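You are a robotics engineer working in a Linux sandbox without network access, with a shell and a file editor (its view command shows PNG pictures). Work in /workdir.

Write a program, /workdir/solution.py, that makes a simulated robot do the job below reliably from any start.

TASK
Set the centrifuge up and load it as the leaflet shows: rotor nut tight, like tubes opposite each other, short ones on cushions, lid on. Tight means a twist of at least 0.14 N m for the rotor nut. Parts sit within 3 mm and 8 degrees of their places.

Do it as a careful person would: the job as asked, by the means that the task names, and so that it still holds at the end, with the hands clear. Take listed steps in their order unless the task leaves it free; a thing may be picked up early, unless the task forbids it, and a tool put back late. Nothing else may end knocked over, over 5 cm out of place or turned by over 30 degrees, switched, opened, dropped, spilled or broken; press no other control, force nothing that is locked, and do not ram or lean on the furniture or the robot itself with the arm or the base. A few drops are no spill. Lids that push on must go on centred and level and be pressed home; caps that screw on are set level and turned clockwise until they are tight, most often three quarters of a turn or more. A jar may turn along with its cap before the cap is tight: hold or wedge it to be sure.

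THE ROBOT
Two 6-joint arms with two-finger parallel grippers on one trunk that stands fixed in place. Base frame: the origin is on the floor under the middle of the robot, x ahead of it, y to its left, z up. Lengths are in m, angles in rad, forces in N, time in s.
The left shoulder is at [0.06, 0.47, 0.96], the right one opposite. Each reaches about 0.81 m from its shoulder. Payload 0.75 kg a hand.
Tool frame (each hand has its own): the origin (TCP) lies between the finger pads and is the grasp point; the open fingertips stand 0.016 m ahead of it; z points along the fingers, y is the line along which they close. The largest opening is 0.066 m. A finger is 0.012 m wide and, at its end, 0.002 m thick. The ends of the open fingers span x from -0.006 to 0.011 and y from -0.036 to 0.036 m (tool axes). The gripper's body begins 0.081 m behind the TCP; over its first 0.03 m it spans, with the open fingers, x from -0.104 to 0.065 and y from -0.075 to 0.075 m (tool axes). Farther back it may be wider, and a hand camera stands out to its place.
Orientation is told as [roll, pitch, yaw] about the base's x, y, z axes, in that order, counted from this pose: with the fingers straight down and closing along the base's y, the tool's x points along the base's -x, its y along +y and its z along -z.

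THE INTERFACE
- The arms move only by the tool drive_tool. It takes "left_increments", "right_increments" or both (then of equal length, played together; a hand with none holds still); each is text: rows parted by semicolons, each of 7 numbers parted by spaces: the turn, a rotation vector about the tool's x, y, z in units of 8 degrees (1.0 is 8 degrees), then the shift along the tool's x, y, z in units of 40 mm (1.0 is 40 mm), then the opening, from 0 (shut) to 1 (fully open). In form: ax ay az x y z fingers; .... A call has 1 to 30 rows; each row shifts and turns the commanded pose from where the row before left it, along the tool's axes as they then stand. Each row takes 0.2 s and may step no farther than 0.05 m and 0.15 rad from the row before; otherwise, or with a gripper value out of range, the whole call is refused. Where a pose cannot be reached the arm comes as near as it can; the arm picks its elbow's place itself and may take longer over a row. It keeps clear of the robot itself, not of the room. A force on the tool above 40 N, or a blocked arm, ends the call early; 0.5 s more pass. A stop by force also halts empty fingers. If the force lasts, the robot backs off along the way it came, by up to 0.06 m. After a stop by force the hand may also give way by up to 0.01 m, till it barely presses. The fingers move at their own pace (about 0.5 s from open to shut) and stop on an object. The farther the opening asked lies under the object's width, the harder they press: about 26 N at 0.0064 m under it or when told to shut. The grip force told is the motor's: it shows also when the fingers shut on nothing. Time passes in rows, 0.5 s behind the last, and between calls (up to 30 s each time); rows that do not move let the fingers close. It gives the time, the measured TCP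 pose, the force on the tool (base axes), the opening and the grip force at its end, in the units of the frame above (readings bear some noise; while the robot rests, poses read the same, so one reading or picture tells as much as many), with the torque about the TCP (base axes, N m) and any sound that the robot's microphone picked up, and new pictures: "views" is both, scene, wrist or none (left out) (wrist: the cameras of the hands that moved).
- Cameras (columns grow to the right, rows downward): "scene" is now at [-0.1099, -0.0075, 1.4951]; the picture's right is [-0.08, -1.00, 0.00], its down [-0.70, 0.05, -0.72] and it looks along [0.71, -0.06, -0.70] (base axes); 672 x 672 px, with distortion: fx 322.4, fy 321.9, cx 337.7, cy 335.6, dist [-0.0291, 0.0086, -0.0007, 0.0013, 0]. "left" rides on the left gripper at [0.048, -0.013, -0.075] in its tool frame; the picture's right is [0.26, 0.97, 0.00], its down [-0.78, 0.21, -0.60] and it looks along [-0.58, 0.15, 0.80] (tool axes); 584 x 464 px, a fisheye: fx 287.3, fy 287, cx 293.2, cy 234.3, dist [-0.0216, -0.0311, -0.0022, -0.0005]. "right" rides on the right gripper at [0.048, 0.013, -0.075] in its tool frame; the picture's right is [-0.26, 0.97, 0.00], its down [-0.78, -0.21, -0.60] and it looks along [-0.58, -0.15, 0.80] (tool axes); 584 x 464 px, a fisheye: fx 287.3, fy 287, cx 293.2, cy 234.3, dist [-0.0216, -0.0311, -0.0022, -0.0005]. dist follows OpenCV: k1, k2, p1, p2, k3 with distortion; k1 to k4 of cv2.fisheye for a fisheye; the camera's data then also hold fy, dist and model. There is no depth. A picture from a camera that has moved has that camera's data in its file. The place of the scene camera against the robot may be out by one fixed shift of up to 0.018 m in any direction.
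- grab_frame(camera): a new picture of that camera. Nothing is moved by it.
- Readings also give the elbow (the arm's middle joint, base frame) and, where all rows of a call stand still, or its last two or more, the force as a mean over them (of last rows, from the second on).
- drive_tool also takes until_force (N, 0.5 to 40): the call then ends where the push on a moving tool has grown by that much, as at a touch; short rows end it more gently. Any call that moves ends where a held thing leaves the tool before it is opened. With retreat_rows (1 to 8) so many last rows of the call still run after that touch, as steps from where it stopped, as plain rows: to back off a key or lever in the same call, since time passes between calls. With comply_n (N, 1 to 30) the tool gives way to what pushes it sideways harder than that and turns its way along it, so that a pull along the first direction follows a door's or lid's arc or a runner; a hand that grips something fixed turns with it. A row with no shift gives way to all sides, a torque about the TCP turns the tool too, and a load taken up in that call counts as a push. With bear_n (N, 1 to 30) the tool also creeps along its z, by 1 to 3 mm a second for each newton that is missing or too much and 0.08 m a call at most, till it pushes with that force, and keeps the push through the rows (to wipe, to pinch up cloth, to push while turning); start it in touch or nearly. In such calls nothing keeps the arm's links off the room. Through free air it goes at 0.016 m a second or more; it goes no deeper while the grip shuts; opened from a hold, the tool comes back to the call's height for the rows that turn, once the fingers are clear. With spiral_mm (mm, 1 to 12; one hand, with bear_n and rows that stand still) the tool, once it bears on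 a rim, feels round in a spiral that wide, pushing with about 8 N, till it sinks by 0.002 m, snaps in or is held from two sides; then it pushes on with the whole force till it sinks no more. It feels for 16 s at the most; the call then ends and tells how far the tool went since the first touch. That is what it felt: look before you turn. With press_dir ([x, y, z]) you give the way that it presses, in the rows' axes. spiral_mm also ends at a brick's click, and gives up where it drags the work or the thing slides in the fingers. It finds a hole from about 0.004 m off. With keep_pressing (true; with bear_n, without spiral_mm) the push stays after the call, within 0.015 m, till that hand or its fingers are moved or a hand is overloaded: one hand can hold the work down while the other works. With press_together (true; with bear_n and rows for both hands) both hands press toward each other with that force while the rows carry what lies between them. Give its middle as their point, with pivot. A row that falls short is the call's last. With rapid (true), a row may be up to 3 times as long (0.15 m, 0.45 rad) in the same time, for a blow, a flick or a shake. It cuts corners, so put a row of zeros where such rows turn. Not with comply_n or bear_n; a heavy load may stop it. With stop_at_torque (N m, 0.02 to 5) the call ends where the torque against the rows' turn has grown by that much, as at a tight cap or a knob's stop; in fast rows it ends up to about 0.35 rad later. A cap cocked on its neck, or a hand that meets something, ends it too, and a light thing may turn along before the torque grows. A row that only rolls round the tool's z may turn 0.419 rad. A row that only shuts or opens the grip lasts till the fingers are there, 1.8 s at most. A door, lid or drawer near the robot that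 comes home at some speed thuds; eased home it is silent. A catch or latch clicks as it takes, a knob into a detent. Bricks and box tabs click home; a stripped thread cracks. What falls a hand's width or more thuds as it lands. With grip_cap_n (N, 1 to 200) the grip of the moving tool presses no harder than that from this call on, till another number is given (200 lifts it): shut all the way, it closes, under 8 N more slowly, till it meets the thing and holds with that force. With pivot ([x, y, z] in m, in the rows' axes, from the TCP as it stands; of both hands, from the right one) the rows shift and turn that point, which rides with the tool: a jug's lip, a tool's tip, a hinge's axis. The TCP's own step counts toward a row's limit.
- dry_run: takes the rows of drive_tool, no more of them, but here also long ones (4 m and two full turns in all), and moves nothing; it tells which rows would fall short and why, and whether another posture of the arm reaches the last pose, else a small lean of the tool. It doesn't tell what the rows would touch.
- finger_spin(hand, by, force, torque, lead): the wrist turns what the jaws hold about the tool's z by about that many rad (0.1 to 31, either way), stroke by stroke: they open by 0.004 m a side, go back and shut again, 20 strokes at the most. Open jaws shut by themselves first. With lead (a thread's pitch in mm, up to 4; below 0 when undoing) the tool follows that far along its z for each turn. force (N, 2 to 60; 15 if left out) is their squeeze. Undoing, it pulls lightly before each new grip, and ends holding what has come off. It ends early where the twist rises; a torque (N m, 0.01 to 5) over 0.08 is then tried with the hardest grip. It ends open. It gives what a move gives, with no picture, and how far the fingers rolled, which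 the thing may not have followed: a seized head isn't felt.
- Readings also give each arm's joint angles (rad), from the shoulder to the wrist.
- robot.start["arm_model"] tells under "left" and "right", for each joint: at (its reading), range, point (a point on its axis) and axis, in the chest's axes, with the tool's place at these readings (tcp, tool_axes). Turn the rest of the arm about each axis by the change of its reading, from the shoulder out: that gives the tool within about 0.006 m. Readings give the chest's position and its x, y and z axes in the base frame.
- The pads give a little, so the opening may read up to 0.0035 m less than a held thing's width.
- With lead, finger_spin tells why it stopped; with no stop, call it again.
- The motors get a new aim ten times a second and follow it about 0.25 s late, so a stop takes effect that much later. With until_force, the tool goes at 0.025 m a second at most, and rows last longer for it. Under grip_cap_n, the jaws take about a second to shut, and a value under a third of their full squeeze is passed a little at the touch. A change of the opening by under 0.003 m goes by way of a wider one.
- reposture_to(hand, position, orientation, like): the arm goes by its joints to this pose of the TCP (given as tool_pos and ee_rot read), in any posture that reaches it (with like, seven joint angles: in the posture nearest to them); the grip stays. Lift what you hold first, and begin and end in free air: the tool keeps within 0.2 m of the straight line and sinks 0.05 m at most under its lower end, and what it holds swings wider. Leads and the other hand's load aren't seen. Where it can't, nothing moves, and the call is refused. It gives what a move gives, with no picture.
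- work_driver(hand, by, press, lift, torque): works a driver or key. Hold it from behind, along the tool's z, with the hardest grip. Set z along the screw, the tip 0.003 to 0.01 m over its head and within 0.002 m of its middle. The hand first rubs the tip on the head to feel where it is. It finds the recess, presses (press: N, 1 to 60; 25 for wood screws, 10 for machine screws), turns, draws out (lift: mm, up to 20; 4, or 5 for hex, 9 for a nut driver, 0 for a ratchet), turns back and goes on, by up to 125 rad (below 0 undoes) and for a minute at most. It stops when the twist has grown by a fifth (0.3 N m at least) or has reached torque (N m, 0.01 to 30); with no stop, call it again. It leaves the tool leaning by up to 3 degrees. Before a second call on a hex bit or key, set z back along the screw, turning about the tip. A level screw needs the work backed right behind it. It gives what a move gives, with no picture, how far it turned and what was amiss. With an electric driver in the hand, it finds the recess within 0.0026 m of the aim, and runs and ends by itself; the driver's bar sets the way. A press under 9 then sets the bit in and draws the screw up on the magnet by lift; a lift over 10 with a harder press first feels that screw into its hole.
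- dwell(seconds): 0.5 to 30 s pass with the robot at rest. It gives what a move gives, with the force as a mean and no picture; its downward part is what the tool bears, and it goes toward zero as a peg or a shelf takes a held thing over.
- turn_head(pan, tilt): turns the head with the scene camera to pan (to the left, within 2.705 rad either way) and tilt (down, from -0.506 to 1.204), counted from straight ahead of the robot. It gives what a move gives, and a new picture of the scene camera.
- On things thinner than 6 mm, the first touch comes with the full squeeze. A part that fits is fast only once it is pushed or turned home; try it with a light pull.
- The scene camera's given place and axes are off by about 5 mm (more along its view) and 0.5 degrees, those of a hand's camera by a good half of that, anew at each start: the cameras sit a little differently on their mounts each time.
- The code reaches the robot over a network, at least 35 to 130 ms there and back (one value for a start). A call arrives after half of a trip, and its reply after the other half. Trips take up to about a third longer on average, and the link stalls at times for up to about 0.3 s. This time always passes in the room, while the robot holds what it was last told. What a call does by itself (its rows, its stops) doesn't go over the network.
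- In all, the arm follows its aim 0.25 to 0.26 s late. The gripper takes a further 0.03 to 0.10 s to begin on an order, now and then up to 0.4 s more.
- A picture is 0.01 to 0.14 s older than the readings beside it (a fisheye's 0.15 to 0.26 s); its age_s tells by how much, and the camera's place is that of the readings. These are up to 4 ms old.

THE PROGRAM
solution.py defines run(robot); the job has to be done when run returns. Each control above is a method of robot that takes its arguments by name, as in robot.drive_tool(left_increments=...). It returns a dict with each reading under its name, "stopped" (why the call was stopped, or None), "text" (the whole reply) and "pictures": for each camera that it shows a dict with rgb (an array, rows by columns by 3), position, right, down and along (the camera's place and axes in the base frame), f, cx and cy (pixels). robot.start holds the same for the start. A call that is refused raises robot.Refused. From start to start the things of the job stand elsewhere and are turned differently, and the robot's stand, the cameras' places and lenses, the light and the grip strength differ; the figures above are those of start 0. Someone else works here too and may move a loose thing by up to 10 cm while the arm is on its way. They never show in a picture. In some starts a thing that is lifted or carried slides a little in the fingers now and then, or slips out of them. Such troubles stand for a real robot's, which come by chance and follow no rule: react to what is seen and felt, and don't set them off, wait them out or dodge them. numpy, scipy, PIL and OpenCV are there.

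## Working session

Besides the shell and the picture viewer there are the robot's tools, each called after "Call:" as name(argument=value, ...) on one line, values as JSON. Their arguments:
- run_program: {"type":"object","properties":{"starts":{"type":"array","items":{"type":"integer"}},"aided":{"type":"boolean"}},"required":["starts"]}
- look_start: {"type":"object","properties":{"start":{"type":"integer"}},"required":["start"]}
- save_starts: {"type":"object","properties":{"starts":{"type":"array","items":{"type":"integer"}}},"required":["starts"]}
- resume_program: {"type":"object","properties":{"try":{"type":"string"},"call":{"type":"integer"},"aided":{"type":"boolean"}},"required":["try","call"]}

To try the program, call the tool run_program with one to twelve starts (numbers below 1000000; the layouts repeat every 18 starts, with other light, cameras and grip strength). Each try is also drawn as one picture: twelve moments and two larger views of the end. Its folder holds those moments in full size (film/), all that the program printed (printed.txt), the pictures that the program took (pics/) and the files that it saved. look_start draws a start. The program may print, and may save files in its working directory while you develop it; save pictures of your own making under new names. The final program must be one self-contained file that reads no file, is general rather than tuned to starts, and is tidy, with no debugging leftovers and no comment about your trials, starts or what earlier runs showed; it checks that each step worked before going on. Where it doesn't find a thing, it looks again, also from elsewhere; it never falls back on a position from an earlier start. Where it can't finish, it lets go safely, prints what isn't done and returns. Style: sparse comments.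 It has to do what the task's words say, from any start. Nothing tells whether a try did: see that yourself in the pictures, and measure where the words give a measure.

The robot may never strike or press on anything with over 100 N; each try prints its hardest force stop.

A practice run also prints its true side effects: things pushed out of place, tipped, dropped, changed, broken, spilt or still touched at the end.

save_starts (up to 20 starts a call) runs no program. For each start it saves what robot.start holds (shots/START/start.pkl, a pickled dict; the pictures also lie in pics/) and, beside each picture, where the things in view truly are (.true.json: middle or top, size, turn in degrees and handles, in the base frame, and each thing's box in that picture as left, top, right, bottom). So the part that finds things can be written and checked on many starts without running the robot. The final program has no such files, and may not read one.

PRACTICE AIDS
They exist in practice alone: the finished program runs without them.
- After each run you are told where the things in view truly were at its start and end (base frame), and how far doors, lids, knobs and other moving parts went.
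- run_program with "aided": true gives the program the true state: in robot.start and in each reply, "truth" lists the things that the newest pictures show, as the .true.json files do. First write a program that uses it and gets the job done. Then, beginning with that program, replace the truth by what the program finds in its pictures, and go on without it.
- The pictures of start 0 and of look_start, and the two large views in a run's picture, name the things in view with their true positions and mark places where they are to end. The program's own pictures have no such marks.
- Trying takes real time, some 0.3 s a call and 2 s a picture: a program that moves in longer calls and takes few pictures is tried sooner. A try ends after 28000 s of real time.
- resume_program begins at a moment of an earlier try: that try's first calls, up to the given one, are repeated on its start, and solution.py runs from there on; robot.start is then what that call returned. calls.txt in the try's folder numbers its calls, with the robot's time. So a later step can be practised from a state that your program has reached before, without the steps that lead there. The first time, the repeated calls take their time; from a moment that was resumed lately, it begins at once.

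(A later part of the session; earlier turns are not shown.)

```bash
cd /workdir; cat runs/032_start70/log.txt | grep -v "part \|bearing" | cut -c1-230 | head -150
```

```text
 57  266 machine [  0.    0.    0.  441.2 -28.4 740. ] [array([0. , 1.2, 0.4]), array([-0. , -1.2,  0.3])]
 57  266 snapshot 267
 57  270 room [('damper ring', [104.4, 85.8, 65.5, 23.3, 6.1, 2.2]), ('green tube', [37.8, 17.5, 3.4])]
 57  274 slide left 2.4 [139.  -80.3   7.3 410.3  28.5 820.3] [0.8  0.79 1.21 0.32 1.01 2.61]
 58  293 slide right 2.2 [-139.   -80.3   -7.3  410.3  -85.2  820.3] [0.72 0.66 1.46 0.39 0.9  2.56]
 61  305    push -3 1 [ 7.4 -6.4 -1. ]
 62  306    push -2 3 [ 7.3  5.7 -0.1]
 63  307    push 0 4 [ 8.4 -7.  -0.8]
 64  308    push 1 6 [12.2  9.3  0.1]
 65  310    push 3 6 [ 11.9 -10.1  -0.1]
 66  311    push 3 9 [12.3  9.7  0.6]
 67  312    push 5 7 [14.9 -9.6  1.8]
 68  313    push 8 12 [14.5  9.8  1.4]
 69  314    push 10 11 [14.8 -9.1  2.3]
 70  316    push 13 13 [14.4  9.4  1.7]
 71  317    push 16 13 [14.7 -8.3  2.5]
 72  319    push 20 14 [13.   9.3  3.2]
 73  320    push 24 14 [13.8 -9.9  1.7]
 74  321    push 28 15 [12.5  8.1  3.6]
 75  322    push 32 15 [14.  -7.8  3.5]
 76  324    push 36 16 [10.9  9.1  3.7]
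 77  325    push 41 16 [13.6 -8.8  2.6]
 78  326    push 45 17 [11.   6.2  6.6]
 79  327    push 50 18 [12.7 -7.4  4.3]
 80  328    push 54 19 [11.6  9.4  3.6]
 81  330    push 59 19 [15.6 -9.7  4.3]
 82  331    push 63 20 [12.9  9.5  4.8]
 83  333    push 68 20 [15.7 -7.9  3.9]
 84  335    push 73 20 [11.3  9.1  5.9]
 85  336    push 78 20 [13.  -8.   2.1]
 86  338    push 82 21 [10.9 11.   0.5]
 87  339    push 90 18 [ 9.8 -4.   2.1]
 88  341    push 94 22 [10.5 11.9  6.7]
 96  361 relocate 1.0 [  0.   -1.9   2.1 -86.1   2.5  -3.2]
 98  376 far damper ring left 1.00 0.97 74 [  0.    1.6   0.2 606.2  38.8 740. ] [ 1.2 -3.3  0.1]
 98  376   grip 2.4 [ -36.4 -136.    13.3    9.4   -0.    18.3] [ 0.7   1.13  0.86 -0.26  0.52  0.24]
100  382   near 0.95 74 [-0.8  3.8  0.4] [  0.2   1.8   0.2 605.4  42.6 740.4]
100  382    settle [  0.1  -0.2   0.  -21.4  -3.4 -23. ] [-5.7  4.7  2.1]
101  383    settle [ -0.1  -0.2  -0.  -13.7  -1.5 -16.3] [ 1.1 -1.4  1.7]
102  384    settle [-0.   0.1  0.1 -5.1 -1.4 -7.1] [-6.2  4.2  2.8]
103  385    settle [-0.   0.1  0.1  0.  -0.2 -0.4] [-5.5  5.2  2. ]
104  386   shut 34.6 [ 0.   0.2  0.2  1.7 -0.5 -0.3]
105  390 place damper ring 0.2 [-0.36  0.68  1.74  0.69  1.16 -2.49]
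108  405   held 0.98 [57] [-0.3 -0.9  0.3 -2.3  0.5  1.3] to seat [ -0.1  -1.1 -59.8   5.   -0.3  23.5]
108  405    lower [ 0.4 -0.9] [ 5.  -0.3 23.5] [-0.4  0.1  2.7] 0
109  406    lower [-0.3  0.1] [-1.3 -1.4 15.1] [0.9 1.1 0.5] 0
110  408    lower [-0.5  0.1] [-2.2 -0.7  8.1] [-3.7 -2.   2.4] 0
111  409    lower [0.5 0.1] [1.8 1.2 3.2] [-1.  -0.6  1.8] 0
112  410    lower [ 0.3 -0.1] [2.  1.2 2.8] [-5.2 -0.1 11.4] 3
115  415 snapshot 416
117  429 far green tube right 1.00 0.98 73 [ -0.   -0.    0.  647.2 -22.9 740. ] [-0.3  3.9  0. ]
117  429   grip 2.6 [  33.9 -126.4  -15.8   46.4   -0.    47.3] [ 0.69  1.15  0.74 -0.32  0.41  0.38]
119  435   near 0.97 73 [-0.9  0.3 -0.7] [  0.   -0.    0.  646.3 -22.6 739.3]
119  435    settle [ -0.    0.4   0.1 -18.   -1.2 -18. ] [-7.6 -6.6  1.2]
120  436    settle [ -0.3  -0.3  -0.1 -14.1   2.3  -9.8] [-7.6 -7.4  1.7]
121  436    settle [ 0.1 -0.6 -0.1 -7.2  0.4 -3.9] [-0.1  0.5  1.5]
122  437    settle [ 0.  -0.2 -0.1 -1.3 -0.4 -0.3] [-7.5 -6.   2.4]
123  438    settle [ 0.  -0.   0.  -0.5  1.4 -0.4] [ 2.1  2.7 -0.8]
124  439   shut 14.9 [-0.2 -0.   0.   0.3 -1.2  0.4]
125  443 place green tube 0.2 [ 0.22  0.73  1.53 -0.9   1.29  2.21]
129  460   held 0.47 [54, 54] [-0.3 -2.3  0.4 -1.   0.  -0.9] to seat [  -0.6   -2.7 -119.9   -0.4   -5.5   21.5]
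129  460    lower [ 1.7 -1.6] [-0.4 -5.5 21.5] [0.2 0.  1. ] 0
130  463    lower [ 0.  -0.2] [-0.6  0.1 14.7] [-5.9 -0.1  1.2] 0
131  464    lower [-0.3  0. ] [-0.5  0.4  8.5] [-5.3 -0.2  1.4] 0
132  465    lower [0.1 0.5] [1.4 1.5 3.1] [-1.   0.1  1. ] 0
133  466    lower [0.5 0.1] [1.8 0.8 0.9] [-2.9 -0.8  3.8] 1
134  467    lower [0.5 0.2] [2.  0.4 0.8] [-5.9  1.3  6. ] 4
137  472 snapshot 472
137  473 slide left 2.2 [ 118.  -118.    43.2  382.4   32.4  818.8] [0.92 0.58 1.67 0.14 0.39 2.23]
139  485 slide right 2.6 [-118.  -118.   -43.2  382.4  -84.2  818.8] [0.84 0.48 1.87 0.37 0.3  2.05]
142  493    push -5 3 [-5.9  2.4  3.5]
143  494    push -4 1 [-9.7 -1.7  4.2]
144  496    push -3 3 [-8.4  2.5  3.9]
145  497    push -2 2 [-12.4   0.3   5.2]
146  498    push -2 4 [-10.7   0.6   3.8]
147  499    push -2 2 [-15.4   0.    5.7]
148  500    push 3 5 [-8.2 -4.2  3.4]
149  502    push 5 3 [-13.6   4.5   4.3]
150  503    push 6 7 [-12.9  -4.5   4.3]
151  503    push 6 3 [-15.5   4.9   5.3]
152  504    push 6 7 [-14.8  -4.6   5.3]
153  505    push 7 3 [-21.2   4.6   8.4]
154  506    push 8 8 [-19.8  -4.2   7.5]
155  507    push 11 7 [-18.3  10.6   1.9]
156  509    push 12 13 [-11.8 -11.6   1.3]
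157  510    push 13 7 [-23.5   5.4   8.6]
158  511    push 13 13 [-22.6  -6.    8.6]
159  511    push 14 8 [-26.4   3.    9.2]
160  512    push 15 15 [-16.7 -11.7   4.3]
161  514    push 16 10 [-18.2   8.1   1.7]
162  514    push 16 15 [-24.3  -1.6   8.9]
163  515    push 16 11 [-29.    1.4  12.6]
164  516    push 17 15 [-25.9  -3.3   9.7]
165  517    push 18 14 [-19.4  10.3   1. ]
166  518    push 18 15 [-27.4  -2.3   7.4]
167  519    push 19 14 [-24.9   8.7  15.5]
168  520 TEXT right stopped (right hand): the arm was blocked (hand on something outside); the commanded pose is now the measured one ['stops so far: 1', 'stopped (right hand): the arm was blocked (hand on something outside); the 
177  536 relocate 1.0 [-0.1 -1.8  2.2  4.4 -3.4 -2.6]
177  538 slide left 2.2 [ 118.  -118.    43.2  386.9   29.1  818.8] [0.91 0.6  1.65 0.14 0.41 2.22]
179  549 slide right 2.5 [-118.  -118.   -43.2  386.9  -87.5  818.8] [0.82 0.48 1.86 0.39 0.3  2.02]
182  558    push -4 3 [-5.3  2.   1.8]
183  559    push -2 2 [-7.3 -0.6  2.6]
184  560    push -1 4 [-7.5  0.5  3. ]
185  561    push 0 2 [-12.1  -1.9   6.1]
186  562    push 1 5 [-11.   -2.2   3.5]
187  563    push 1 2 [-17.8  -0.3   6.4]
188  564    push 2 5 [-13.2  -1.4   4.5]
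189  565    push 2 3 [-18.3   1.3   7.3]
190  567    push 3 5 [-14.3  -2.4   4.9]
191  568    push 3 4 [-22.6   3.3   7.3]
192  569    push 4 6 [-12.2  -9.4   3.7]
193  570    push 5 6 [-14.4  13.    1.5]
194  571    push 5 7 [-18.6  -3.8   6.7]
195  572    push 6 6 [-25.9   3.3   9.2]
196  573    push 7 9 [-15.9  -6.7   3.7]
197  574    push 8 8 [-17.4  10.3   0.3]
198  575    push 8 9 [-14.3  -9.6   7.1]
199  576    push 9 9 [-28.9   4.   13.6]
200  578    push 9 11 [-17.7  -7.    5.6]
201  579    push 10 10 [-20.   10.9   1.7]
202  580    push 11 11 [-18.7  -7.7   6.4]
203  580    push 11 11 [-30.    4.   10.5]
204  582 TEXT right stopped (right hand): the arm was blocked (hand on something outside); the commanded pose is now the measured one ['stops so far: 2', 'stopped (right hand): the arm was blocked (hand on something outside); the 
213  599 relocate 1.0 [-0.1 -1.7 -0.2  0.1 -0.7 -3.2]
213  601 slide left 2.2 [ 118.  -118.    43.2  387.1   28.4  818.8] [0.92 0.6  1.64 0.14 0.41 2.23]
215  611 slide right 2.6 [-118.  -118.   -43.2  387.1  -88.2  818.8] [0.82 0.48 1.87 0.39 0.3  2.02]
218  623    push -4 3 [-5.4  3.2  3.1]
219  624    push -3 2 [-6.7 -0.5  3.2]
220  625    push -2 4 [-8.4  2.5  2.8]
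221  626    push -1 2 [-10.9   0.6   4.7]
222  627    push 0 4 [-10.5   0.9   4.2]
223  628    push 0 2 [-17.2  -1.5   6.4]
224  629    push 1 5 [-11.8  -0.9   4.4]
225  630    push 2 3 [-20.1  -0.3   6.3]
226  631    push 2 5 [-15.5   0.2   6. ]
227  632    push 3 4 [-24.7   1.8   8.8]
228  633    push 5 7 [-13.8  -5.3   2.9]
229  634    push 6 7 [-18.4   7.3   1.5]
230  635    push 7 8 [-18.2  -1.9   7.5]
231  636    push 8 8 [-25.8   4.   10.4]
232  637    push 9 11 [-16.3  -6.5   5.4]
233  638    push 9 9 [-19.4   7.9   1.4]
234  639    push 10 11 [-14.8 -10.2   3.8]
235  640    push 11 11 [-27.3   2.3  11.4]
236  641    push 12 12 [-22.1  -3.3  10. ]
237  642    push 13 13 [-19.5   8.8   0.5]
238  643    push 15 14 [-16.4 -10.7   1.9]
239  644    push 15 14 [-22.9   8.2  14.5]
240  646 TEXT right stopped (right hand): the arm was blocked (hand on something outside); the commanded pose is now the measured one ['stops so far: 3', 'stopped (right hand): the arm was blocked (hand on something outside); the 
249  663 relocate 1.0 [-0.2 -1.8 -0.2  0.8 -0.3 -2.9]
```

```bash
cd /workdir; ls runs/032_start70/film | head -20; grep -H "room \|relocate\| machine " runs/0{28,29,30,31,32}_start*/log.txt | cut -c1-260 | grep -v "room \[\]" | head -120
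```

```text
00_0s.png
01_21s.png
02_49s.png
03_72s.png
04_95s.png
05_123s.png
06_169s.png
07_211s.png
08_262s.png
09_315s.png
10_393s.png
11_456s.png
runs/029_start20/log.txt: 56  221 machine [  0.    0.   -3.7 463.3  59.3 740. ] [array([0.2, 0.7, 0.6]), array([-0.2, -0.7, -0.3])]
runs/029_start20/log.txt: 56  223 room [('sleeve', [32.4, 16.4, 19.0, 2.5])]
runs/029_start20/log.txt: 89  303 relocate 1.0 [ -0.3   0.    0.7 -52.2  -3.   -0.4]
runs/029_start20/log.txt:152  408 relocate 1.0 [ 0.2  0.2 -0.4 16.7  1.4 -0.5]
runs/029_start24/log.txt: 57  220 machine [  0.    0.    0.4 425.7  72.1 740. ] [array([-0.3, -2.1,  1.3]), array([0.3, 2.1, 1. ])]
runs/029_start25/log.txt: 58  222 machine [  0.    0.   -2.1 441.   12.1 740. ] [array([ 0. ,  0.1, -1.1]), array([-0. , -0.1, -0.9])]
runs/029_start25/log.txt: 58  224 room [('sleeve', [13.6, 3.2])]
runs/029_start25/log.txt: 83  294 relocate 0.99 [  0.1   0.   -0.3 -20.9  -0.1  -0.9]
runs/030_start36/log.txt: 57  312 machine [  0.    0.  174.  450.7 -46.6 740. ] [array([-0.1,  1. ,  0. ]), array([ 0.1, -1. , -0.9])]
runs/030_start37/log.txt: 58  256 machine [   0.     0.     3.3  453.8 -135.7  740. ] [array([-0.1, -2.2,  0.2]), array([0.1, 2.2, 0.2])]
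runs/030_start37/log.txt: 58  262 room [('sleeve', [27.9, 6.7, 5.5, 1.2]), ('damper ring', [9.9, 9.9, 9.9, 9.9, 9.9, 9.9])]
runs/030_start37/log.txt: 91  358 relocate 1.0 [  0.3  -0.1   2.  -51.9   5.3  -0.4]
runs/030_start37/log.txt:148  502 relocate 0.11 [ -1.2   1.6   8.7 -46.3   4.4  -1.4]
runs/030_start37/log.txt:150  510 relocate 0.99 [ 0.2  0.1  0.8 -2.8  4.3 -0.2]
runs/030_start37/log.txt:180  575 relocate 0.12 [  1.2  -0.4   9.2 -44.4   0.8  -6.2]
runs/030_start37/log.txt:182  580 relocate 0.99 [ 0.1 -0.1  0.2 -0.4  0.6 -0.4]
runs/030_start37/log.txt:218  643 relocate 0.13 [  0.3   0.8  -6.3 -59.6  12.   -6.8]
runs/030_start37/log.txt:220  648 relocate 1.0 [ 0.2 -0.   0.5 -2.4  4.9 -0.6]
runs/030_start39/log.txt: 59  305 machine [   0.     0.    -0.6  461.6 -134.3  740. ] [array([-0.1, -2. ,  0.4]), array([0.1, 2. , 0.6])]
runs/030_start39/log.txt: 59  307 room [('damper ring', [5.2, 5.2, 5.2, 5.2, 5.2, 5.2, 5.2])]
runs/030_start41/log.txt: 58  305 machine [  0.    0.    2.9 448.9 -41.9 740. ] [array([-0. , -0.9,  1.3]), array([0. , 0.9, 0.5])]
runs/030_start41/log.txt: 58  310 room [('sleeve', [15.7, 3.3])]
runs/030_start41/log.txt: 83  387 relocate 1.0 [  0.4  -0.1   1.1 -21.7   3.6  -0.4]
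runs/030_start43/log.txt: 57  296 machine [  0.    0.   -2.  441.7  12.6 740. ] [array([ 0. ,  0.6, -1.6]), array([-0. , -0.6, -0.2])]
runs/030_start43/log.txt: 57  302 room [('sleeve', [15.2, 3.0])]
runs/030_start43/log.txt: 82  393 relocate 0.99 [ -0.1  -0.1   0.2 -21.7   0.2  -1.2]
runs/030_start44/log.txt: 58  319 machine [  0.    0.    2.6 451.  -17.  740. ] [array([ 0.1, -1.8, -0.5]), array([-0.1,  1.8, -0.4])]
runs/030_start45/log.txt: 59  314 machine [   0.     0.     3.2  433.  -137.7  740. ] [array([ 0. , -2. ,  1.5]), array([-0. ,  2. ,  0.6])]
runs/030_start45/log.txt: 59  320 room [('damper ring', [87.0, 63.7, 18.3, 4.1, 4.0]), ('rotor nut', [23.3, 9.7, 4.8, 0.9])]
runs/030_start45/log.txt: 92  401 relocate 1.0 [  0.2  -0.1   3.1 -51.3   7.2  -0.3]
runs/030_start45/log.txt:167  587 relocate 1.0 [ 0.1 -0.   0.1 24.8 -5.5 -0.4]
runs/030_start50/log.txt: 57  323 machine [  0.    0.    5.8 444.8 -30.7 740. ] [array([ 0.2, -0.1, -0.4]), array([-0.2,  0.1, -0.4])]
runs/030_start51/log.txt: 58  308 machine [  0.    0.    0.1 463.6 -28.  740. ] [array([-0. , -1.4, -0.2]), array([ 0. ,  1.4, -0.6])]
runs/030_start51/log.txt: 58  311 room [('damper ring', [77.1, 62.4, 68.8, 42.6, 30.8, 6.1, 3.0])]
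runs/030_start51/log.txt: 99  412 relocate 1.0 [  0.3   0.    4.1 -90.7   4.5  -0.2]
runs/030_start51/log.txt:171  572 relocate 1.0 [ 0.2 -0.1  0.8 48.1 -2.7 -0.5]
runs/030_start52/log.txt: 57  302 machine [  0.    0.    0.1 442.7 -28.5 740. ] [array([ 0. ,  1.5, -1.2]), array([-0. , -1.5, -1.2])]
runs/030_start52/log.txt: 57  309 room [('damper ring', [108.2, 90.4, 74.8, 31.4, 10.0, 2.5]), ('green tube', [30.9, 16.7, 3.8])]
runs/030_start52/log.txt: 96  412 relocate 1.0 [ -1.6  -1.6   3.5 -77.5   1.4   0.3]
runs/030_start52/log.txt:185  629 relocate 0.99 [-0.  -0.1  1.4 59.1 -3.8 -0.4]
runs/031_start54/log.txt: 58  299 machine [  0.    0.  174.  450.6 -47.6 740. ] [array([-0.1,  0.1,  0.1]), array([ 0.1, -0.1, -0.6])]
runs/031_start55/log.txt: 60  331 machine [   0.     0.     3.2  454.  -135.5  740. ] [array([-0.1, -0.6,  1.1]), array([0.1, 0.6, 0.3])]
runs/031_start55/log.txt: 60  334 room [('sleeve', [29.6, 16.1, 6.0, 1.3]), ('damper ring', [13.6, 13.6, 13.6, 13.6, 13.6, 13.6])]
runs/031_start55/log.txt: 93  440 relocate 1.0 [  0.3   0.   -0.1 -54.8   2.9  -0.5]
runs/031_start55/log.txt:148  572 relocate 1.0 [ 0.6  0.1  1.5 13.5  0.9  0.1]
runs/031_start55/log.txt:180  633 relocate 1.0 [ 0.3  0.   0.2  6.3 -4.2 -0.5]
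runs/031_start56/log.txt: 61  333 machine [  0.    0.   -3.7 461.9  59.  740. ] [array([0.2, 0.6, 1.1]), array([-0.2, -0.6, -0.5])]
runs/031_start56/log.txt: 61  335 room [('sleeve', [44.4, 20.3, 17.8, 2.0])]
runs/031_start56/log.txt: 94  423 relocate 0.99 [ -0.2  -0.2  -0.4 -56.7  -2.6  -0.1]
runs/031_start56/log.txt:152  543 relocate 1.0 [ 0.4  0.1 -0.8 20.1  2.7 -0.4]
runs/031_start57/log.txt: 58  303 machine [   0.     0.    -0.7  461.7 -134.3  740. ] [array([-0.1, -1.2,  1.3]), array([ 0.1,  1.2, -0.3])]
runs/031_start57/log.txt: 58  305 room [('damper ring', [10.0, 10.0, 10.0, 10.0, 10.0, 10.0, 10.0])]
runs/031_start58/log.txt: 59  312 machine [  0.    0.    3.7 439.3  70.7 740. ] [array([ 0. ,  0. , -1.1]), array([-0. , -0. ,  0.9])]
runs/031_start58/log.txt: 59  313 room [('sleeve', [4.4, 4.4, 3.0])]
runs/031_start64/log.txt: 55  294 machine [  0.    0.    1.7 444.2 -44.8 740. ] [array([-0.1,  0.2, -0.1]), array([ 0.1, -0.2, -0.3])]
runs/031_start66/log.txt: 58  288 machine [  0.    0.    1.3 444.7 -48.5 740. ] [array([ 0.1, -3.2,  0.5]), array([-0.1,  3.2,  0.1])]
runs/031_start66/log.txt: 58  299 room [('sleeve', [34.3, 3.9]), ('rotor nut', [10.8, 10.8, 10.8, 10.8, 10.8, 10.8]), ('cushion', [8.0, 8.0, 8.0, 8.0, 8.0, 8.0])]
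runs/031_start66/log.txt: 83  390 relocate 1.0 [  0.4  -0.1   0.1 -20.1   0.2  -0.4]
runs/031_start67/log.txt: 58  320 machine [  0.    0.   -1.5 463.4 -55.3 740. ] [array([-0.1, -1.2,  0.2]), array([0.1, 1.2, 0. ])]
runs/031_start67/log.txt: 58  324 room [('sleeve', [49.9, 40.8, 9.1, 3.9])]
runs/031_start67/log.txt: 91  415 relocate 1.0 [  0.2  -0.1   2.8 -53.    3.   -0.4]
runs/031_start67/log.txt:203  630 relocate 1.0 [ 0.2 -0.1  0.  11.2 -1.3 -0.7]
runs/031_start67/log.txt:244  705 relocate 1.0 [ 0.2 -0.1  0.1  1.8  0.6 -0.6]
runs/031_start68/log.txt: 58  301 machine [  0.    0.    5.9 446.3 -29.3 740. ] [array([ 0.2,  0.1, -0.1]), array([-0.2, -0.1,  0.5])]
runs/031_start71/log.txt: 60  327 machine [  0.    0.   -5.5 440.3  71.5 740. ] [array([ 0.1, -2. , -0.1]), array([-0.1,  2. ,  0. ])]
runs/031_start71/log.txt: 60  330 room [('sleeve', [23.8, 7.2, 4.1, 4.1, 4.1]), ('rotor nut', [63.9, 45.5, 24.9, 7.3, 4.7])]
runs/031_start71/log.txt: 97  429 relocate 1.0 [  1.8  -1.7   2.7 -71.9  -3.4   0.9]
runs/032_start59/log.txt: 58  277 machine [  0.    0.    3.  449.4 -41.3 740. ] [array([ 0. , -1.3, -0. ]), array([-0. ,  1.3,  0. ])]
runs/032_start59/log.txt: 58  279 room [('sleeve', [19.0, 3.4])]
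runs/032_start59/log.txt: 85  359 relocate 1.0 [  0.3  -0.1   2.2 -19.2   7.3  -0.1]
runs/032_start60/log.txt: 58  249 machine [  0.    0.    0.5 425.1  72.5 740. ] [array([-0.3, -1.7,  1.1]), array([0.3, 1.7, 0.5])]
runs/032_start61/log.txt: 58  284 machine [  0.    0.   -2.  442.9  12.5 740. ] [array([ 0. ,  1.6, -1. ]), array([-0. , -1.6, -0.9])]
runs/032_start61/log.txt: 58  285 room [('sleeve', [18.3, 2.9])]
runs/032_start61/log.txt: 83  363 relocate 1.0 [ -0.1  -0.    0.2 -18.5   0.2  -1.2]
runs/032_start62/log.txt: 58  256 machine [  0.    0.    2.5 450.9 -18.  740. ] [array([ 0. , -0.9, -0.6]), array([-0. ,  0.9, -0.2])]
runs/032_start63/log.txt: 59  272 machine [   0.     0.     3.1  433.7 -137.8  740. ] [array([ 0. , -2.7,  0.6]), array([-0. ,  2.7, -0. ])]
runs/032_start63/log.txt: 59  278 room [('damper ring', [95.0, 61.9, 19.9, 4.4, 4.4]), ('rotor nut', [19.7, 13.9, 4.1, 0.9])]
runs/032_start63/log.txt: 92  369 relocate 1.0 [  0.2   0.    3.  -52.1   6.8  -0.3]
runs/032_start63/log.txt:171  551 relocate 1.0 [ 0.2  0.   0.3 22.6 -5.8 -0.4]
runs/032_start65/log.txt: 58  254 machine [  0.    0.   -0.4 467.9  56.1 740. ] [array([-0.1,  2.4, -0. ]), array([ 0.1, -2.4,  0. ])]
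runs/032_start65/log.txt: 58  257 room [('green tube', [30.4, 15.8, 5.7, 1.2])]
runs/032_start65/log.txt: 91  345 relocate 0.99 [  0.1  -0.1  -2.6 -56.   -2.8  -0.6]
runs/032_start65/log.txt:150  470 relocate 1.0 [ 0.3  0.1 -0.2 31.9  2.6 -0.4]
runs/032_start69/log.txt: 58  282 machine [  0.    0.    0.1 462.2 -27.9 740. ] [array([-0. , -2.3,  0.2]), array([ 0. ,  2.3, -0.6])]
runs/032_start69/log.txt: 58  286 room [('damper ring', [77.7, 72.8, 54.5, 35.1, 18.1, 4.2, 2.8])]
runs/032_start69/log.txt: 99  381 relocate 1.0 [  0.3  -0.    3.8 -88.3   3.9   0.2]
runs/032_start69/log.txt:169  525 relocate 1.0 [ 0.2  0.   1.1 64.7 -4.4 -0.4]
runs/032_start70/log.txt: 57  266 machine [  0.    0.    0.  441.2 -28.4 740. ] [array([0. , 1.2, 0.4]), array([-0. , -1.2,  0.3])]
runs/032_start70/log.txt: 57  270 room [('damper ring', [104.4, 85.8, 65.5, 23.3, 6.1, 2.2]), ('green tube', [37.8, 17.5, 3.4])]
runs/032_start70/log.txt: 96  361 relocate 1.0 [  0.   -1.9   2.1 -86.1   2.5  -3.2]
runs/032_start70/log.txt:177  536 relocate 1.0 [-0.1 -1.8  2.2  4.4 -3.4 -2.6]
runs/032_start70/log.txt:213  599 relocate 1.0 [-0.1 -1.7 -0.2  0.1 -0.7 -3.2]
runs/032_start70/log.txt:249  663 relocate 1.0 [-0.2 -1.8 -0.2  0.8 -0.3 -2.9]
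runs/032_start70/log.txt:249  663 NOT DONE making room behind the centrifuge too many tries
runs/032_start76/log.txt: 59  270 machine [  0.    0.    3.6 439.3  69.8 740. ] [array([ 0. , -0.1, -0.1]), array([-0. ,  0.1,  0.4])]
runs/032_start76/log.txt: 59  273 room [('sleeve', [9.9, 5.9, 2.7])]
runs/032_start76/log.txt: 88  355 relocate 0.99 [ -0.6  -0.6   2.3 -37.1   1.9   3. ]
runs/032_start89/log.txt: 60  295 machine [  0.    0.   -5.5 439.4  71.7 740. ] [array([ 0.1, -1.4,  0.6]), array([-0.1,  1.4, -0.7])]
runs/032_start89/log.txt: 60  297 room [('sleeve', [22.6, 6.2, 3.6]), ('rotor nut', [44.9, 21.1, 5.7, 4.2, 3.9])]
runs/032_start89/log.txt: 93  384 relocate 0.99 [ -0.1  -0.2   3.  -56.6  -1.9  -0.5]
runs/032_start89/log.txt:178  571 relocate 1.0 [ 0.2  0.  -1.4 25.3  3.5 -0.7]
```

View /workdir/runs/032_start70/film.png

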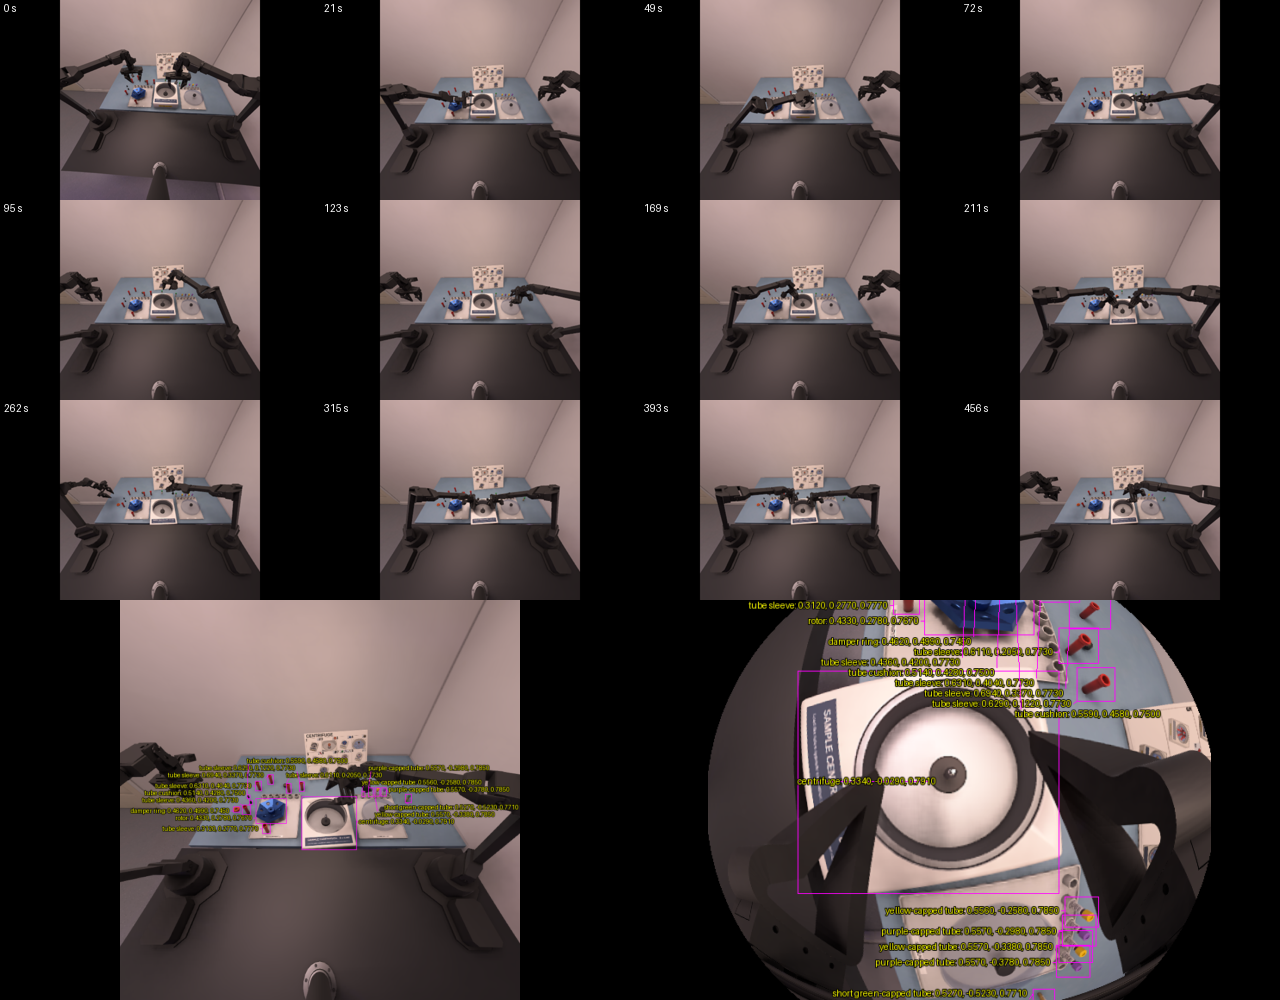

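```bash
cd /workdir; cat dev/ld.py; cat dev/raw.py; cat dev/plan.py; ls shots | head -30; cat /tmp/p1.txt | tail -2; cat /tmp/p2.txt | tail -3
```

```text
import glob, os
for f in sorted(glob.glob('/workdir/'+os.environ.get('SRC','src')+'/p*.py'))+['/workdir/dev/dbg.py','/workdir/dev/rec.py']: exec(compile(open(f).read(),f,'exec'))
# raw.py RUN n... : raw pictures at call numbers, upscaled crop
exec(open('/workdir/dev/ld.py').read())
R=records(glob.glob('/workdir/runs/'+sys.argv[1]+'*')[0]); ims=[]
crop=[int(x) for x in os.environ['C'].split(',')] if 'C' in os.environ else None
for n in sys.argv[2:]:
    r=unpack(R[int(n)][2])
    for c,p in (r.get('pictures') or {}).items():
        v=View(p); v.rgb=p['rgb'].astype(np.float32)
        ims.append(draw(v,c=crop[:2],h=crop[2],sc=320/crop[2],text='%s %s'%(n,c),gain=1.3) if crop else draw(v,sc=1.1,text='%s %s'%(n,c),gain=1.3))
    if os.environ.get('T'):
        for t in r.get('truth') or []:
            if os.environ['T'] in t['name']: print(n,{k:v for k,v in t.items() if k not in('box','handles')})
tile(ims,min(len(ims),3))
# planner-only walk through the job, from the survey snapshots of earlier runs
exec(open('/workdir/dev/ld.py').read()); exec(open('/workdir/dev/lay.py').read())
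out=[]
def note(*a):
    if a[0]=='slide': out.append('slide%s%.1f'%(a[1][0],a[2]))
    if a[0]=='room' and a[1]: out.append(str([(k[:4],c) for k,c in a[1]]))
    if a[0]=='pairs' and V: out.append(str(a[1].round(1).tolist()))
    if a[0]=='TROUBLE': out.append('!!'+str(a[1]))
V=os.environ.get('V')
snapshot=lambda *a:0
class Stop(BaseException): pass
def bring(s,a,p,seat):
    c,T=s.planner.grip(a,p,seat); q=a.joints(T); a.held,a.hold=p,inv(T)@p.T
    e=a.joints(seat.pose(max(seat.release,0))@s.planner.spin(a,seat)[1]@inv(a.hold))[2] if not isinstance(seat,Bed) else 9; a.held=None
    tilt=np.degrees(np.arctan2(-axis(a.hold)[0],-axis(a.hold)[2]))
    if V or c>3.5 or e<0.7 or isinstance(seat,Stopover) or p.kind is CUSHION: out.append('%s:%s%.1f/%.0f/e%.2f,%.2f%s'%(p.kind.name[:3],a.side[0],c,tilt,q[2],e,'>%s'%pos(seat.pose())[:2].round(2) if isinstance(seat,Stopover) else ''))
    p.T=seat.pose()
    if not isinstance(seat,Stopover): p.seated=True; seat.part=p
oslide=Job.slide
def slide(s,by):
    n=[0]
    def travel(*a):
        n[0]+=1
        if n[0]==2: raise Stop
    s.travel=travel
    try: oslide(s,by)
    except Stop: pass
    s.bench.machine.T=move(by*0.93,0,0)@s.bench.machine.T
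def hunt(s,k):
    while sum(p.kind is k for p in s.bench.parts)<k.count:
        out.append('(added %s)'%k.name); s.bench.parts.append(Part(k,s.planner.stopovers(Part(k,move(0,0,0)),False)[0].pose()))
def fasten(s,nut,rotor): nut.T=rotor.T@move(0,0,HUB_TOP)
Job.bring,Job.slide,Job.hunt,Job.fasten,Job.press,Job.inspect,Job.recover=bring,slide,hunt,fasten,lambda *a:0,lambda *a:0,lambda *a:0
def load(n):
    fs=[f for f in sorted(glob.glob('/workdir/runs/0[2-9]*_start*')) if int(f.split('start')[1])%18==n and f.split('/')[-1][:3] not in ('020','022','023','024','027','028') and glob.glob(f+'/snap/*')]
    if not fs: return _layout(n)
    job=thaw(sorted(glob.glob(fs[-1]+'/snap/*.pkl'))[0],None); job.arms[0].twin,job.arms[1].twin=job.arms[::-1]; job.bench.missed=[]; job.seats={}
    return job
for n in map(int,sys.argv[1:]):
    t0=time.time(); job=load(n); job.robot=type('R',(),{'Refused':KeyError}); del out[:]
    for a in job.arms: a.q=job.home(a)
    try: job.work()
    except (Trouble,Missing) as t: out.append('FAIL %s'%t)
    print('L%d'%n,' '.join(out).replace("'",''),'%.0fs'%(time.time()-t0),flush=True)
0
1
10
11
12
13
14
15
16
17
2
3
4
5
6
7
8
9
L7 [(slee, [18.6, 2.7])] slidel2.2 slider2.5 sle:l3.6/45/e0.68,1.43 cus:l1.2/10/e0.97,0.96 cus:l1.7/15/e1.08,0.96 138s
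L8 (added cushion) cus:l2.5/20/e2.14,0.91 cus:l2.9/20/e1.93,0.85 140s
L15 [(damp, [80.5, 72.4, 68.5, 35.7, 25.8, 4.8, 3.0])] slidel2.6 slider2.2 dam:r3.5/40/e0.76,1.65>[ 0.51 -0.53] slidel2.2 slider2.5 cus:l2.5/20/e2.04,0.90 cus:l3.0/25/e1.24,0.99 131s
L16 [(damp, [105.5, 90.3, 72.6, 26.5, 7.6, 2.1]), (gree, [32.4, 19.1, 4.0, 2.7])] slidel2.4 slider2.3 dam:l3.2/35/e0.75,1.76>[0.47 0.49] gre:r2.7/55/e0.84,1.50>[ 0.53 -0.53] slidel2.2 slider2.4 cus:l2.3/20/e1.74,0.97 cus:l2.5/20/e1.87,0.92 193s
L17 [(slee, [26.4, 6.3, 3.9]), (roto, [62.5, 39.2, 21.2, 7.5, 4.5])] slidel2.1 slider2.8 sle:r3.8/55/e0.72,1.47>[ 0.51 -0.45] rot:l4.3/45/e0.77,1.55>[0.53 0.59] slidel2.4 slider2.2 cus:l0.8/10/e1.78,1.18 cus:l1.0/10/e2.36,1.34 99s
```

```bash
cd /workdir; awk '$1>=868 && $1<=925' runs/032_start89/log.txt | grep -v "anchor\|track" | cut -c1-200; echo ...; awk '$1>=1105' runs/032_start89/log.txt | grep -v "anchor\|track" | cut -c1-200
```

```text
868 2537    lower [-0.2  0.4] [0.7 0.1 7. ] [ 2.6  5.8 -2. ] 0
868 2537 turn back 26.3
875 2560   after 0.68 [34, 34] [-0.   0.5 -0.  -2.  -0.9  0.1] [-1.21 -0.87  0.11]
875 2560 snapshot 2560
875 2560 options lid [ 0.41 -0.22  0.74] [(np.float64(0.8), 'r', 'lid', [0.408, 0.078, 0.833])]
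877 2566 far lid right 0.75 0.97 166 [   0.1    0.1    0.1  412.7 -216.2  741.7] [0.4 0.7 0.6]
877 2566   grip 0.8 [ -76.4 -132.3   20.5   30.7   -0.    58.3] [ 0.83  0.62  1.64 -0.5   1.12  2.16]
879 2570   near 0.56 134 [0.3 0.1 0. ] [  -0.2   -0.3    0.2  413.1 -216.   741.7]
879 2570    settle [ -0.1   0.2  -0.4 -15.   -1.8 -22.5] [-0.2  0.7  2.3]
880 2571    settle [  0.2   0.   -0.2  -7.8  -0.9 -13.5] [-2.3 -2.2  1.2]
881 2572    settle [ 0.2 -0.1  0.  -2.3 -0.7 -3.1] [0.5 0.5 1.5]
882 2573    settle [ 0.1  0.   0.   0.2 -0.4  0. ] [0.5 0.9 1.4]
883 2574   shut 30.9 [-0.   0.  -0.  -0.2  0.5 -0.3]
884 2577 place lid 0.1 [0.99 0.76 0.93 0.03 0.93 0.01]
889 2591   slid 0.57 0.56 [-0. -0.  0. -0. -0. -0.]
889 2591   held 0.57 [100, 149] [-0.   0.2  0.   0.4 -0.6 -0.3] to seat [  0.3   0.5 120.   -2.9  -2.5  29.6]
889 2591    lower [0.5 0. ] [-2.9 -2.5 29.6] [ 0.9  1.2 -0.5] 0
890 2593    lower [-0.2  0.4] [ 2.3 -1.8 23.9] [1.8 0.4 0.5] 0
891 2595    lower [-0.2 -0. ] [-0.9  0.4 17.9] [0.5 1.2 0. ] 0
892 2596    lower [-0.1  0.2] [-0.7 -0.  14.5] [-4.4 -5.6 -2.7] 0
893 2596    lower [-0.2 -0.2] [-0.2  0.7 11.2] [0.7 1.1 0.4] 0
894 2598    lower [0.2 0. ] [-1.  -0.3  4.5] [-4.1 -5.2 -0.9] 0
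895 2602    lower [-0.  -0.1] [-0.3  0.7  3.6] [0.2 1.1 2.2] 3
896 2605    lower [-0.2 -0.2] [0.1 1.4 3.4] [-0.1 -0.5  4.6] 6
897 2609     up [ 2.4 -0.2  8.4] [1.5 0. ]
898 2611    coax lid 0 V1 -4.6 [1.9 1.5 0.3] [1.5 0. ] [-2.4 -1.  11.3]
899 2615     up [-1.6  1.2  7.6] [-1.2  1.1]
900 2618    coax lid 1 V1 -4.6 [-1.6  2.  -0.3] [-1.2  1.1] [0.2 1.2 1.2]
901 2623     up [-0.8  0.1  3.9] [ 0.2 -1.8]
902 2626    coax lid 2 V1 -4.6 [-1.   0.9 -0.9] [ 0.2 -1.8] [ 6.1  9.8 -0.5]
905 2634   slid 0.58 0.42 [ 0.1 -2.5 -0.1  0.2 -0.2  0. ]
905 2634   held 0.58 [99, 137] [ 0.8 -0.8 -0.4  0.6  0.6 -0.9] to seat [ -0.8  -1.7 129.3  -0.7  -0.7   2.5]
905 2634 blocked 0
906 2640 place lid 0.2 [ 0.99  0.77  0.9   0.06  0.95 -0.  ]
910 2647   slid 0.60 0.60 [ 0. -0.  0.  0.  0. -0.]
910 2647   held 0.60 [99, 148] [-0.2 -2.9  0.1 -0.3 -0.5  0.5] to seat [  0.2  -3.2 120.4  -2.6   0.1  30.9]
910 2647    lower [-2.3 -1.4] [-2.6  0.1 30.9] [ 0.9  1.8 -0.4] 0
911 2649    lower [-0.2 -0.4] [ 0.2  1.4 25.8] [-4.7 -7.2 -1.8] 0
912 2650    lower [0.3 0.2] [-0.4 -0.6 16.9] [-5.2 -7.1 -3.1] 0
913 2651    lower [ 0.1 -0. ] [-0.5  0.4  9. ] [ 5.2  7.9 -1.8] 0
914 2652    lower [-0.1 -0.3] [-0.6  1.6  6.3] [1.5 2.5 4. ] 1
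915 2655    lower [-0.3 -0.5] [-0.1  2.4  5.8] [1.5 1.8 4. ] 4
916 2658     up [ 2.5 -0.5 10.8] [1.5 0. ]
917 2659    coax lid 0 V1 -2.2 [ 1.9  0.9 -0.2] [1.5 0. ] [0.8 1.9 0.7]
918 2662     up [-0.6  1.9 11.9] [-1.2  1.1]
919 2664    coax lid 1 V1 -2.2 [ 0.5  2.4 -1.2] [-1.2  1.1] [2.2 2.7 9.1]
920 2668     up [ 0.6 -1.8  6.1] [ 0.2 -1.8]
921 2672    coax lid 2 V1 -2.2 [ 0.9 -1.1 -1.2] [ 0.2 -1.8] [6.5 8.7 0.8]
924 2680   slid 0.55 0.56 [-0.3 -1.   0.1  0.1  0.   0.4]
924 2680   held 0.55 [100, 138] [-0.1 -0.4  0.1  0.6  0.1 -0.9] to seat [  0.4  -1.  129.5  -0.7  -2.    3.8]
924 2680 blocked 1
925 2687 place lid 0.7 [ 0.99  0.83  0.77  0.05  1.08 -0.  ]
...
 [1.05 1.06 1.65 1.03 1.06 1.09]]
1105 3233    lower [-0.1  0.2] [-0.8 -0.5  1.8] [-2.3 -2.6  0.2] 0
1106 3234    lower [ 0.1 -0. ] [-0.4  0.7 -2.1] [-0.7 -0.5  0. ] 0
1107 3236    lower [ 0.1 -0.1] [ 0.3  0.9 -2.3] [-7.5 -5.6  6.6] 2
1110 3242 options lid [ 0.41 -0.22  0.74] [(np.float64(0.8), 'r', 'lid', [0.408, 0.078, 0.833])]
1112 3247 far lid right 0.68 0.98 163 [   0.6    0.1    0.   407.7 -221.6  741.8] [ 1.   0.8 -2.2]
1112 3247   grip 0.8 [ -93.9 -122.4   25.2   30.7    0.    58.3] [ 0.8   0.65  1.56 -0.41  1.24  2.31]
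1114 3253   near 0.57 135 [ 0.1 -0.6  0.2] [  -0.2    0.2    0.   407.8 -222.2  742. ]
1114 3253    settle [ -0.   -0.1  -0.1 -15.1  -0.8 -23.1] [1.  0.8 1.5]
1115 3254    settle [  0.1  -0.2  -0.   -7.   -0.3 -13.4] [-2.8 -2.8  2.1]
1116 3255    settle [-0.   0.2 -0.1 -1.9  0.3 -2.6] [0.  0.9 1.4]
1117 3256    settle [0.1 0.2 0.2 0.4 0.3 0.4] [-3.2 -2.9  2.6]
1118 3257   shut 31.1 [ 0.2  0.   0.1 -1.  -0.7 -0.1]
1119 3261 place lid 0.1 [0.99 0.76 0.93 0.03 0.94 0.  ]
1125 3283   slid 0.62 0.62 [ 0.  0. -0. -0.  0.  0.]
1125 3283   held 0.62 [100, 148] [ 0.1 -0.1 -0.   1.7 -0.4 -0.4] to seat [ -0.2   0.1 135.1  -2.8  -2.5  29.8]
1125 3283    lower [0.  0.1] [-2.8 -2.5 29.8] [ 0.  -0.2 -1.5] 0
1126 3285    lower [-0.   0.2] [ 1.5 -0.2 24.8] [-4.  -6.4 -3. ] 0
1127 3286    lower [0.2 0.2] [-0.3 -1.1 17.5] [ 2.9  4.5 -0.2] 0
1128 3287    lower [-0.2  0.2] [ 1.2 -0.7 11.3] [ 0.6 -0.4 -0.5] 0
1129 3289    lower [0.  0.2] [ 1.1 -1.1  7.1] [ 1.9  1.3 -0.1] 0
1130 3291    lower [-0.1  0.2] [1.1 0.1 4.3] [-0.5  1.  -0.3] 1
1131 3296    lower [-0.4  0.1] [1.9 1.1 3.2] [1.5 2.6 0.4] 3
1132 3302    lower [-0.4 -0.2] [1.4 0.8 0.6] [-0.4  1.4  5.2] 4
1133 3307    lower [-0.5 -0.2] [2.  1.8 0.7] [-1.4 -2.9  0.9] 7
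1136 3320   slid 0.56 0.51 [-0.2  4.3  0.1 -0.4  0.2 -1.2]
1136 3320   held 0.56 [98, 142] [ 0.3 -0.2 -0.1  0.2  0.1 -0.5] to seat [ -0.4  -1.  134.9   0.9   0.9   0.4]
1141 3334   after 0.63 [129, 171] [ 0.6 -1.1 -0.   0.9  0.6  0.4] [-0.25 -0.1   0.35]
1141 3334 snapshot 3335
1145 3347    settle [-0.1 -0.1  0.1 -3.3  1.2 -9.1] [ 0.5 -1.1  1.9]
1146 3349    settle [ 0.  -0.2  0.  -1.6 -0.4 -1.5] [-0.2  0.7  7.2]
1147 3355    settle [ 0.2 -0.3  0.1 -1.7 -0.5 -1.3] [-0.2 -0.2 10.6]
1148 3371 TEXT left None [] [-1.7  0.2 13.2]
1150 3380 pressed [ 0.3 -0.6  0.1 -2.6 -0.2 -3.3] [-1.4  2.1 -0.5]
1152 3384   after 0.70 [128] [-1.3 -1.3 -0.   1.5 -1.3 -0.4] [ 0.08  0.12 -0.39]
1153 3388 end: 1153 calls 221 pics, 3388 s, 3089 s waiting
```

```bash
cd /workdir; T=lid python3 dev/raw.py 032_start89 889 904 905 923 924 1136 | cut -c1-260; for f in runs/03[012]_start*/log.txt; do echo $f $(awk '/place lid/{p=1} p&&/lower/{l=$0} p&&/held/{h=$0} p&&/coax/{c++} /pressed/{print l; print h; print c; exit}' $f | sed 's/.*lower//; s/.*to seat/held/' | tr '\n' ' '); done | cut -c1-200
```

```text
runs/030_start36/log.txt
runs/030_start37/log.txt
runs/030_start39/log.txt
runs/030_start41/log.txt [ 0.3 -0.3] [-0.1 1.4 -1. ] [-6.5 -6.1 -0.5] 6 held [ 0.9 -0.7 -0.3 1.1 1.6 -1.6]
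runs/030_start43/log.txt [ 0.2 -0.5] [ 1.1 1.8 -1.1] [-3.2 -3.3 3. ] 7 held [ 0.1 -1.3 29.8 1.1 -0.1 -1.1]
runs/030_start44/log.txt
runs/030_start45/log.txt [ 0. -0.3] [ 1.3 0.7 -1.1] [-5.2 -4.4 6.1] 8 held [-0.1 0.1 29.8 -0.1 -0.5 -1.6]
runs/030_start50/log.txt
runs/030_start51/log.txt [ 0.2 -0.2] [ 0.1 0.6 -1.3] [-5.9 -5.7 1.5] 8 held [-0.1 -1.3 14.6 1.1 -0.9 -0.9]
runs/030_start52/log.txt [ 0.1 -0.3] [ 0.8 1. -1.5] [ 0.2 2.1 10.8] 7 held [-0.4 -0.2 30. 0.9 -0.3 -1.3]
runs/031_start54/log.txt [ 0.1 -0.4] [-1.3 -1.2 0.9] [-2.3 -1.3 9.6] 7 held [ -1.4 -0.5 -150.3 -1.1 -0.7 0.3]
runs/031_start55/log.txt [ 0.1 -0.2] [ 0.3 2.5 -0.6] [-6.1 -3.8 4.1] 6 held [ 0. -0.4 30.3 0.3 0.7 0. ] 1
runs/031_start56/log.txt [-0.4 -0. ] [1.8 1.2 0.3] [-5.3 -6.2 2.3] 9 held [ -0.4 -1.8 120.3 0.6 1.6 0.3]
runs/031_start57/log.txt [ 0.1 -0.3] [ 1. 2.6 -0.1] [-1.1 0.3 11. ] 8 held [ 2.4 -1. 30.8 -0.5 2. 0.6] 3
runs/031_start58/log.txt
runs/031_start64/log.txt [ 0.2 -0.3] [0.9 0.7 1. ] [-0.3 -0.3 14. ] 6 held [-0.3 -0. 14.6 0.9 -0.6 0.2] 8
runs/031_start66/log.txt [ 0.1 -0.4] [1.2 0.9 0.9] [-1.8 -1.9 10. ] 7 held [-1.1 0. 29.7 -0.3 -1.1 1.4]
runs/031_start67/log.txt [-0. -0.4] [ 0.4 1.2 -0. ] [-5.5 -4.8 5. ] 8 held [ 0.5 -1. 30.5 0.7 1.1 0.5]
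runs/031_start68/log.txt [ 0.1 -0.4] [-0. 1.6 0.4] [-3.1 -0.7 15.7] 9 held [ 0.1 -1. 14.8 1.7 0.7 0.1]
runs/031_start71/log.txt
runs/032_start59/log.txt [ 0. -0.5] [1. 3. 0.4] [ 0.5 1. 15. ] 6 held [ 0.5 -0.8 17.2 1. 1.7 0.3] 1
runs/032_start60/log.txt [-0.4 -0.3] [0.9 1.4 1.5] [-4.3 -5.3 3.1] 6 held [ -1.1 -0.5 120.1 0.7 -1.5 1. ] 2
runs/032_start61/log.txt [ 0.4 -0.2] [0.7 2.2 0.6] [-1.3 0. 13.9] 8 held [-0.7 -1.2 -0.2 2.5 -0.2 0. ]
runs/032_start62/log.txt
runs/032_start63/log.txt [-0. -0.6] [2.9 0.7 1.3] [-0.5 1.2 15.9] 7 held [-0.2 -1.2 30.9 1.4 -0.6 0.7] 1
runs/032_start65/log.txt [-0.4 0.2] [ 1.2 1. -0.3] [-1.2 -2.3 4.8] 8 held [ -0.3 -1.1 135.3 0.5 1.7 0.7]
runs/032_start69/log.txt [ 0.1 -0.2] [1.1 1.3 0.4] [-6. -4.6 3.5] 6 held [ 0.2 -0.7 14.6 0.5 1.1 0.4]
runs/032_start70/log.txt
runs/032_start76/log.txt [-0.6 -0.1] [1. 1.1 1.9] [-5. -6.5 2.9] 7 held [ -0.8 -0.2 105.7 1.3 -0.3 1.3]
runs/032_start89/log.txt [-0.5 -0.2] [2. 1.8 0.7] [-1.4 -2.9 0.9] 7 held [ -0.4 -1. 134.9 0.9 0.9 0.4] 26
```

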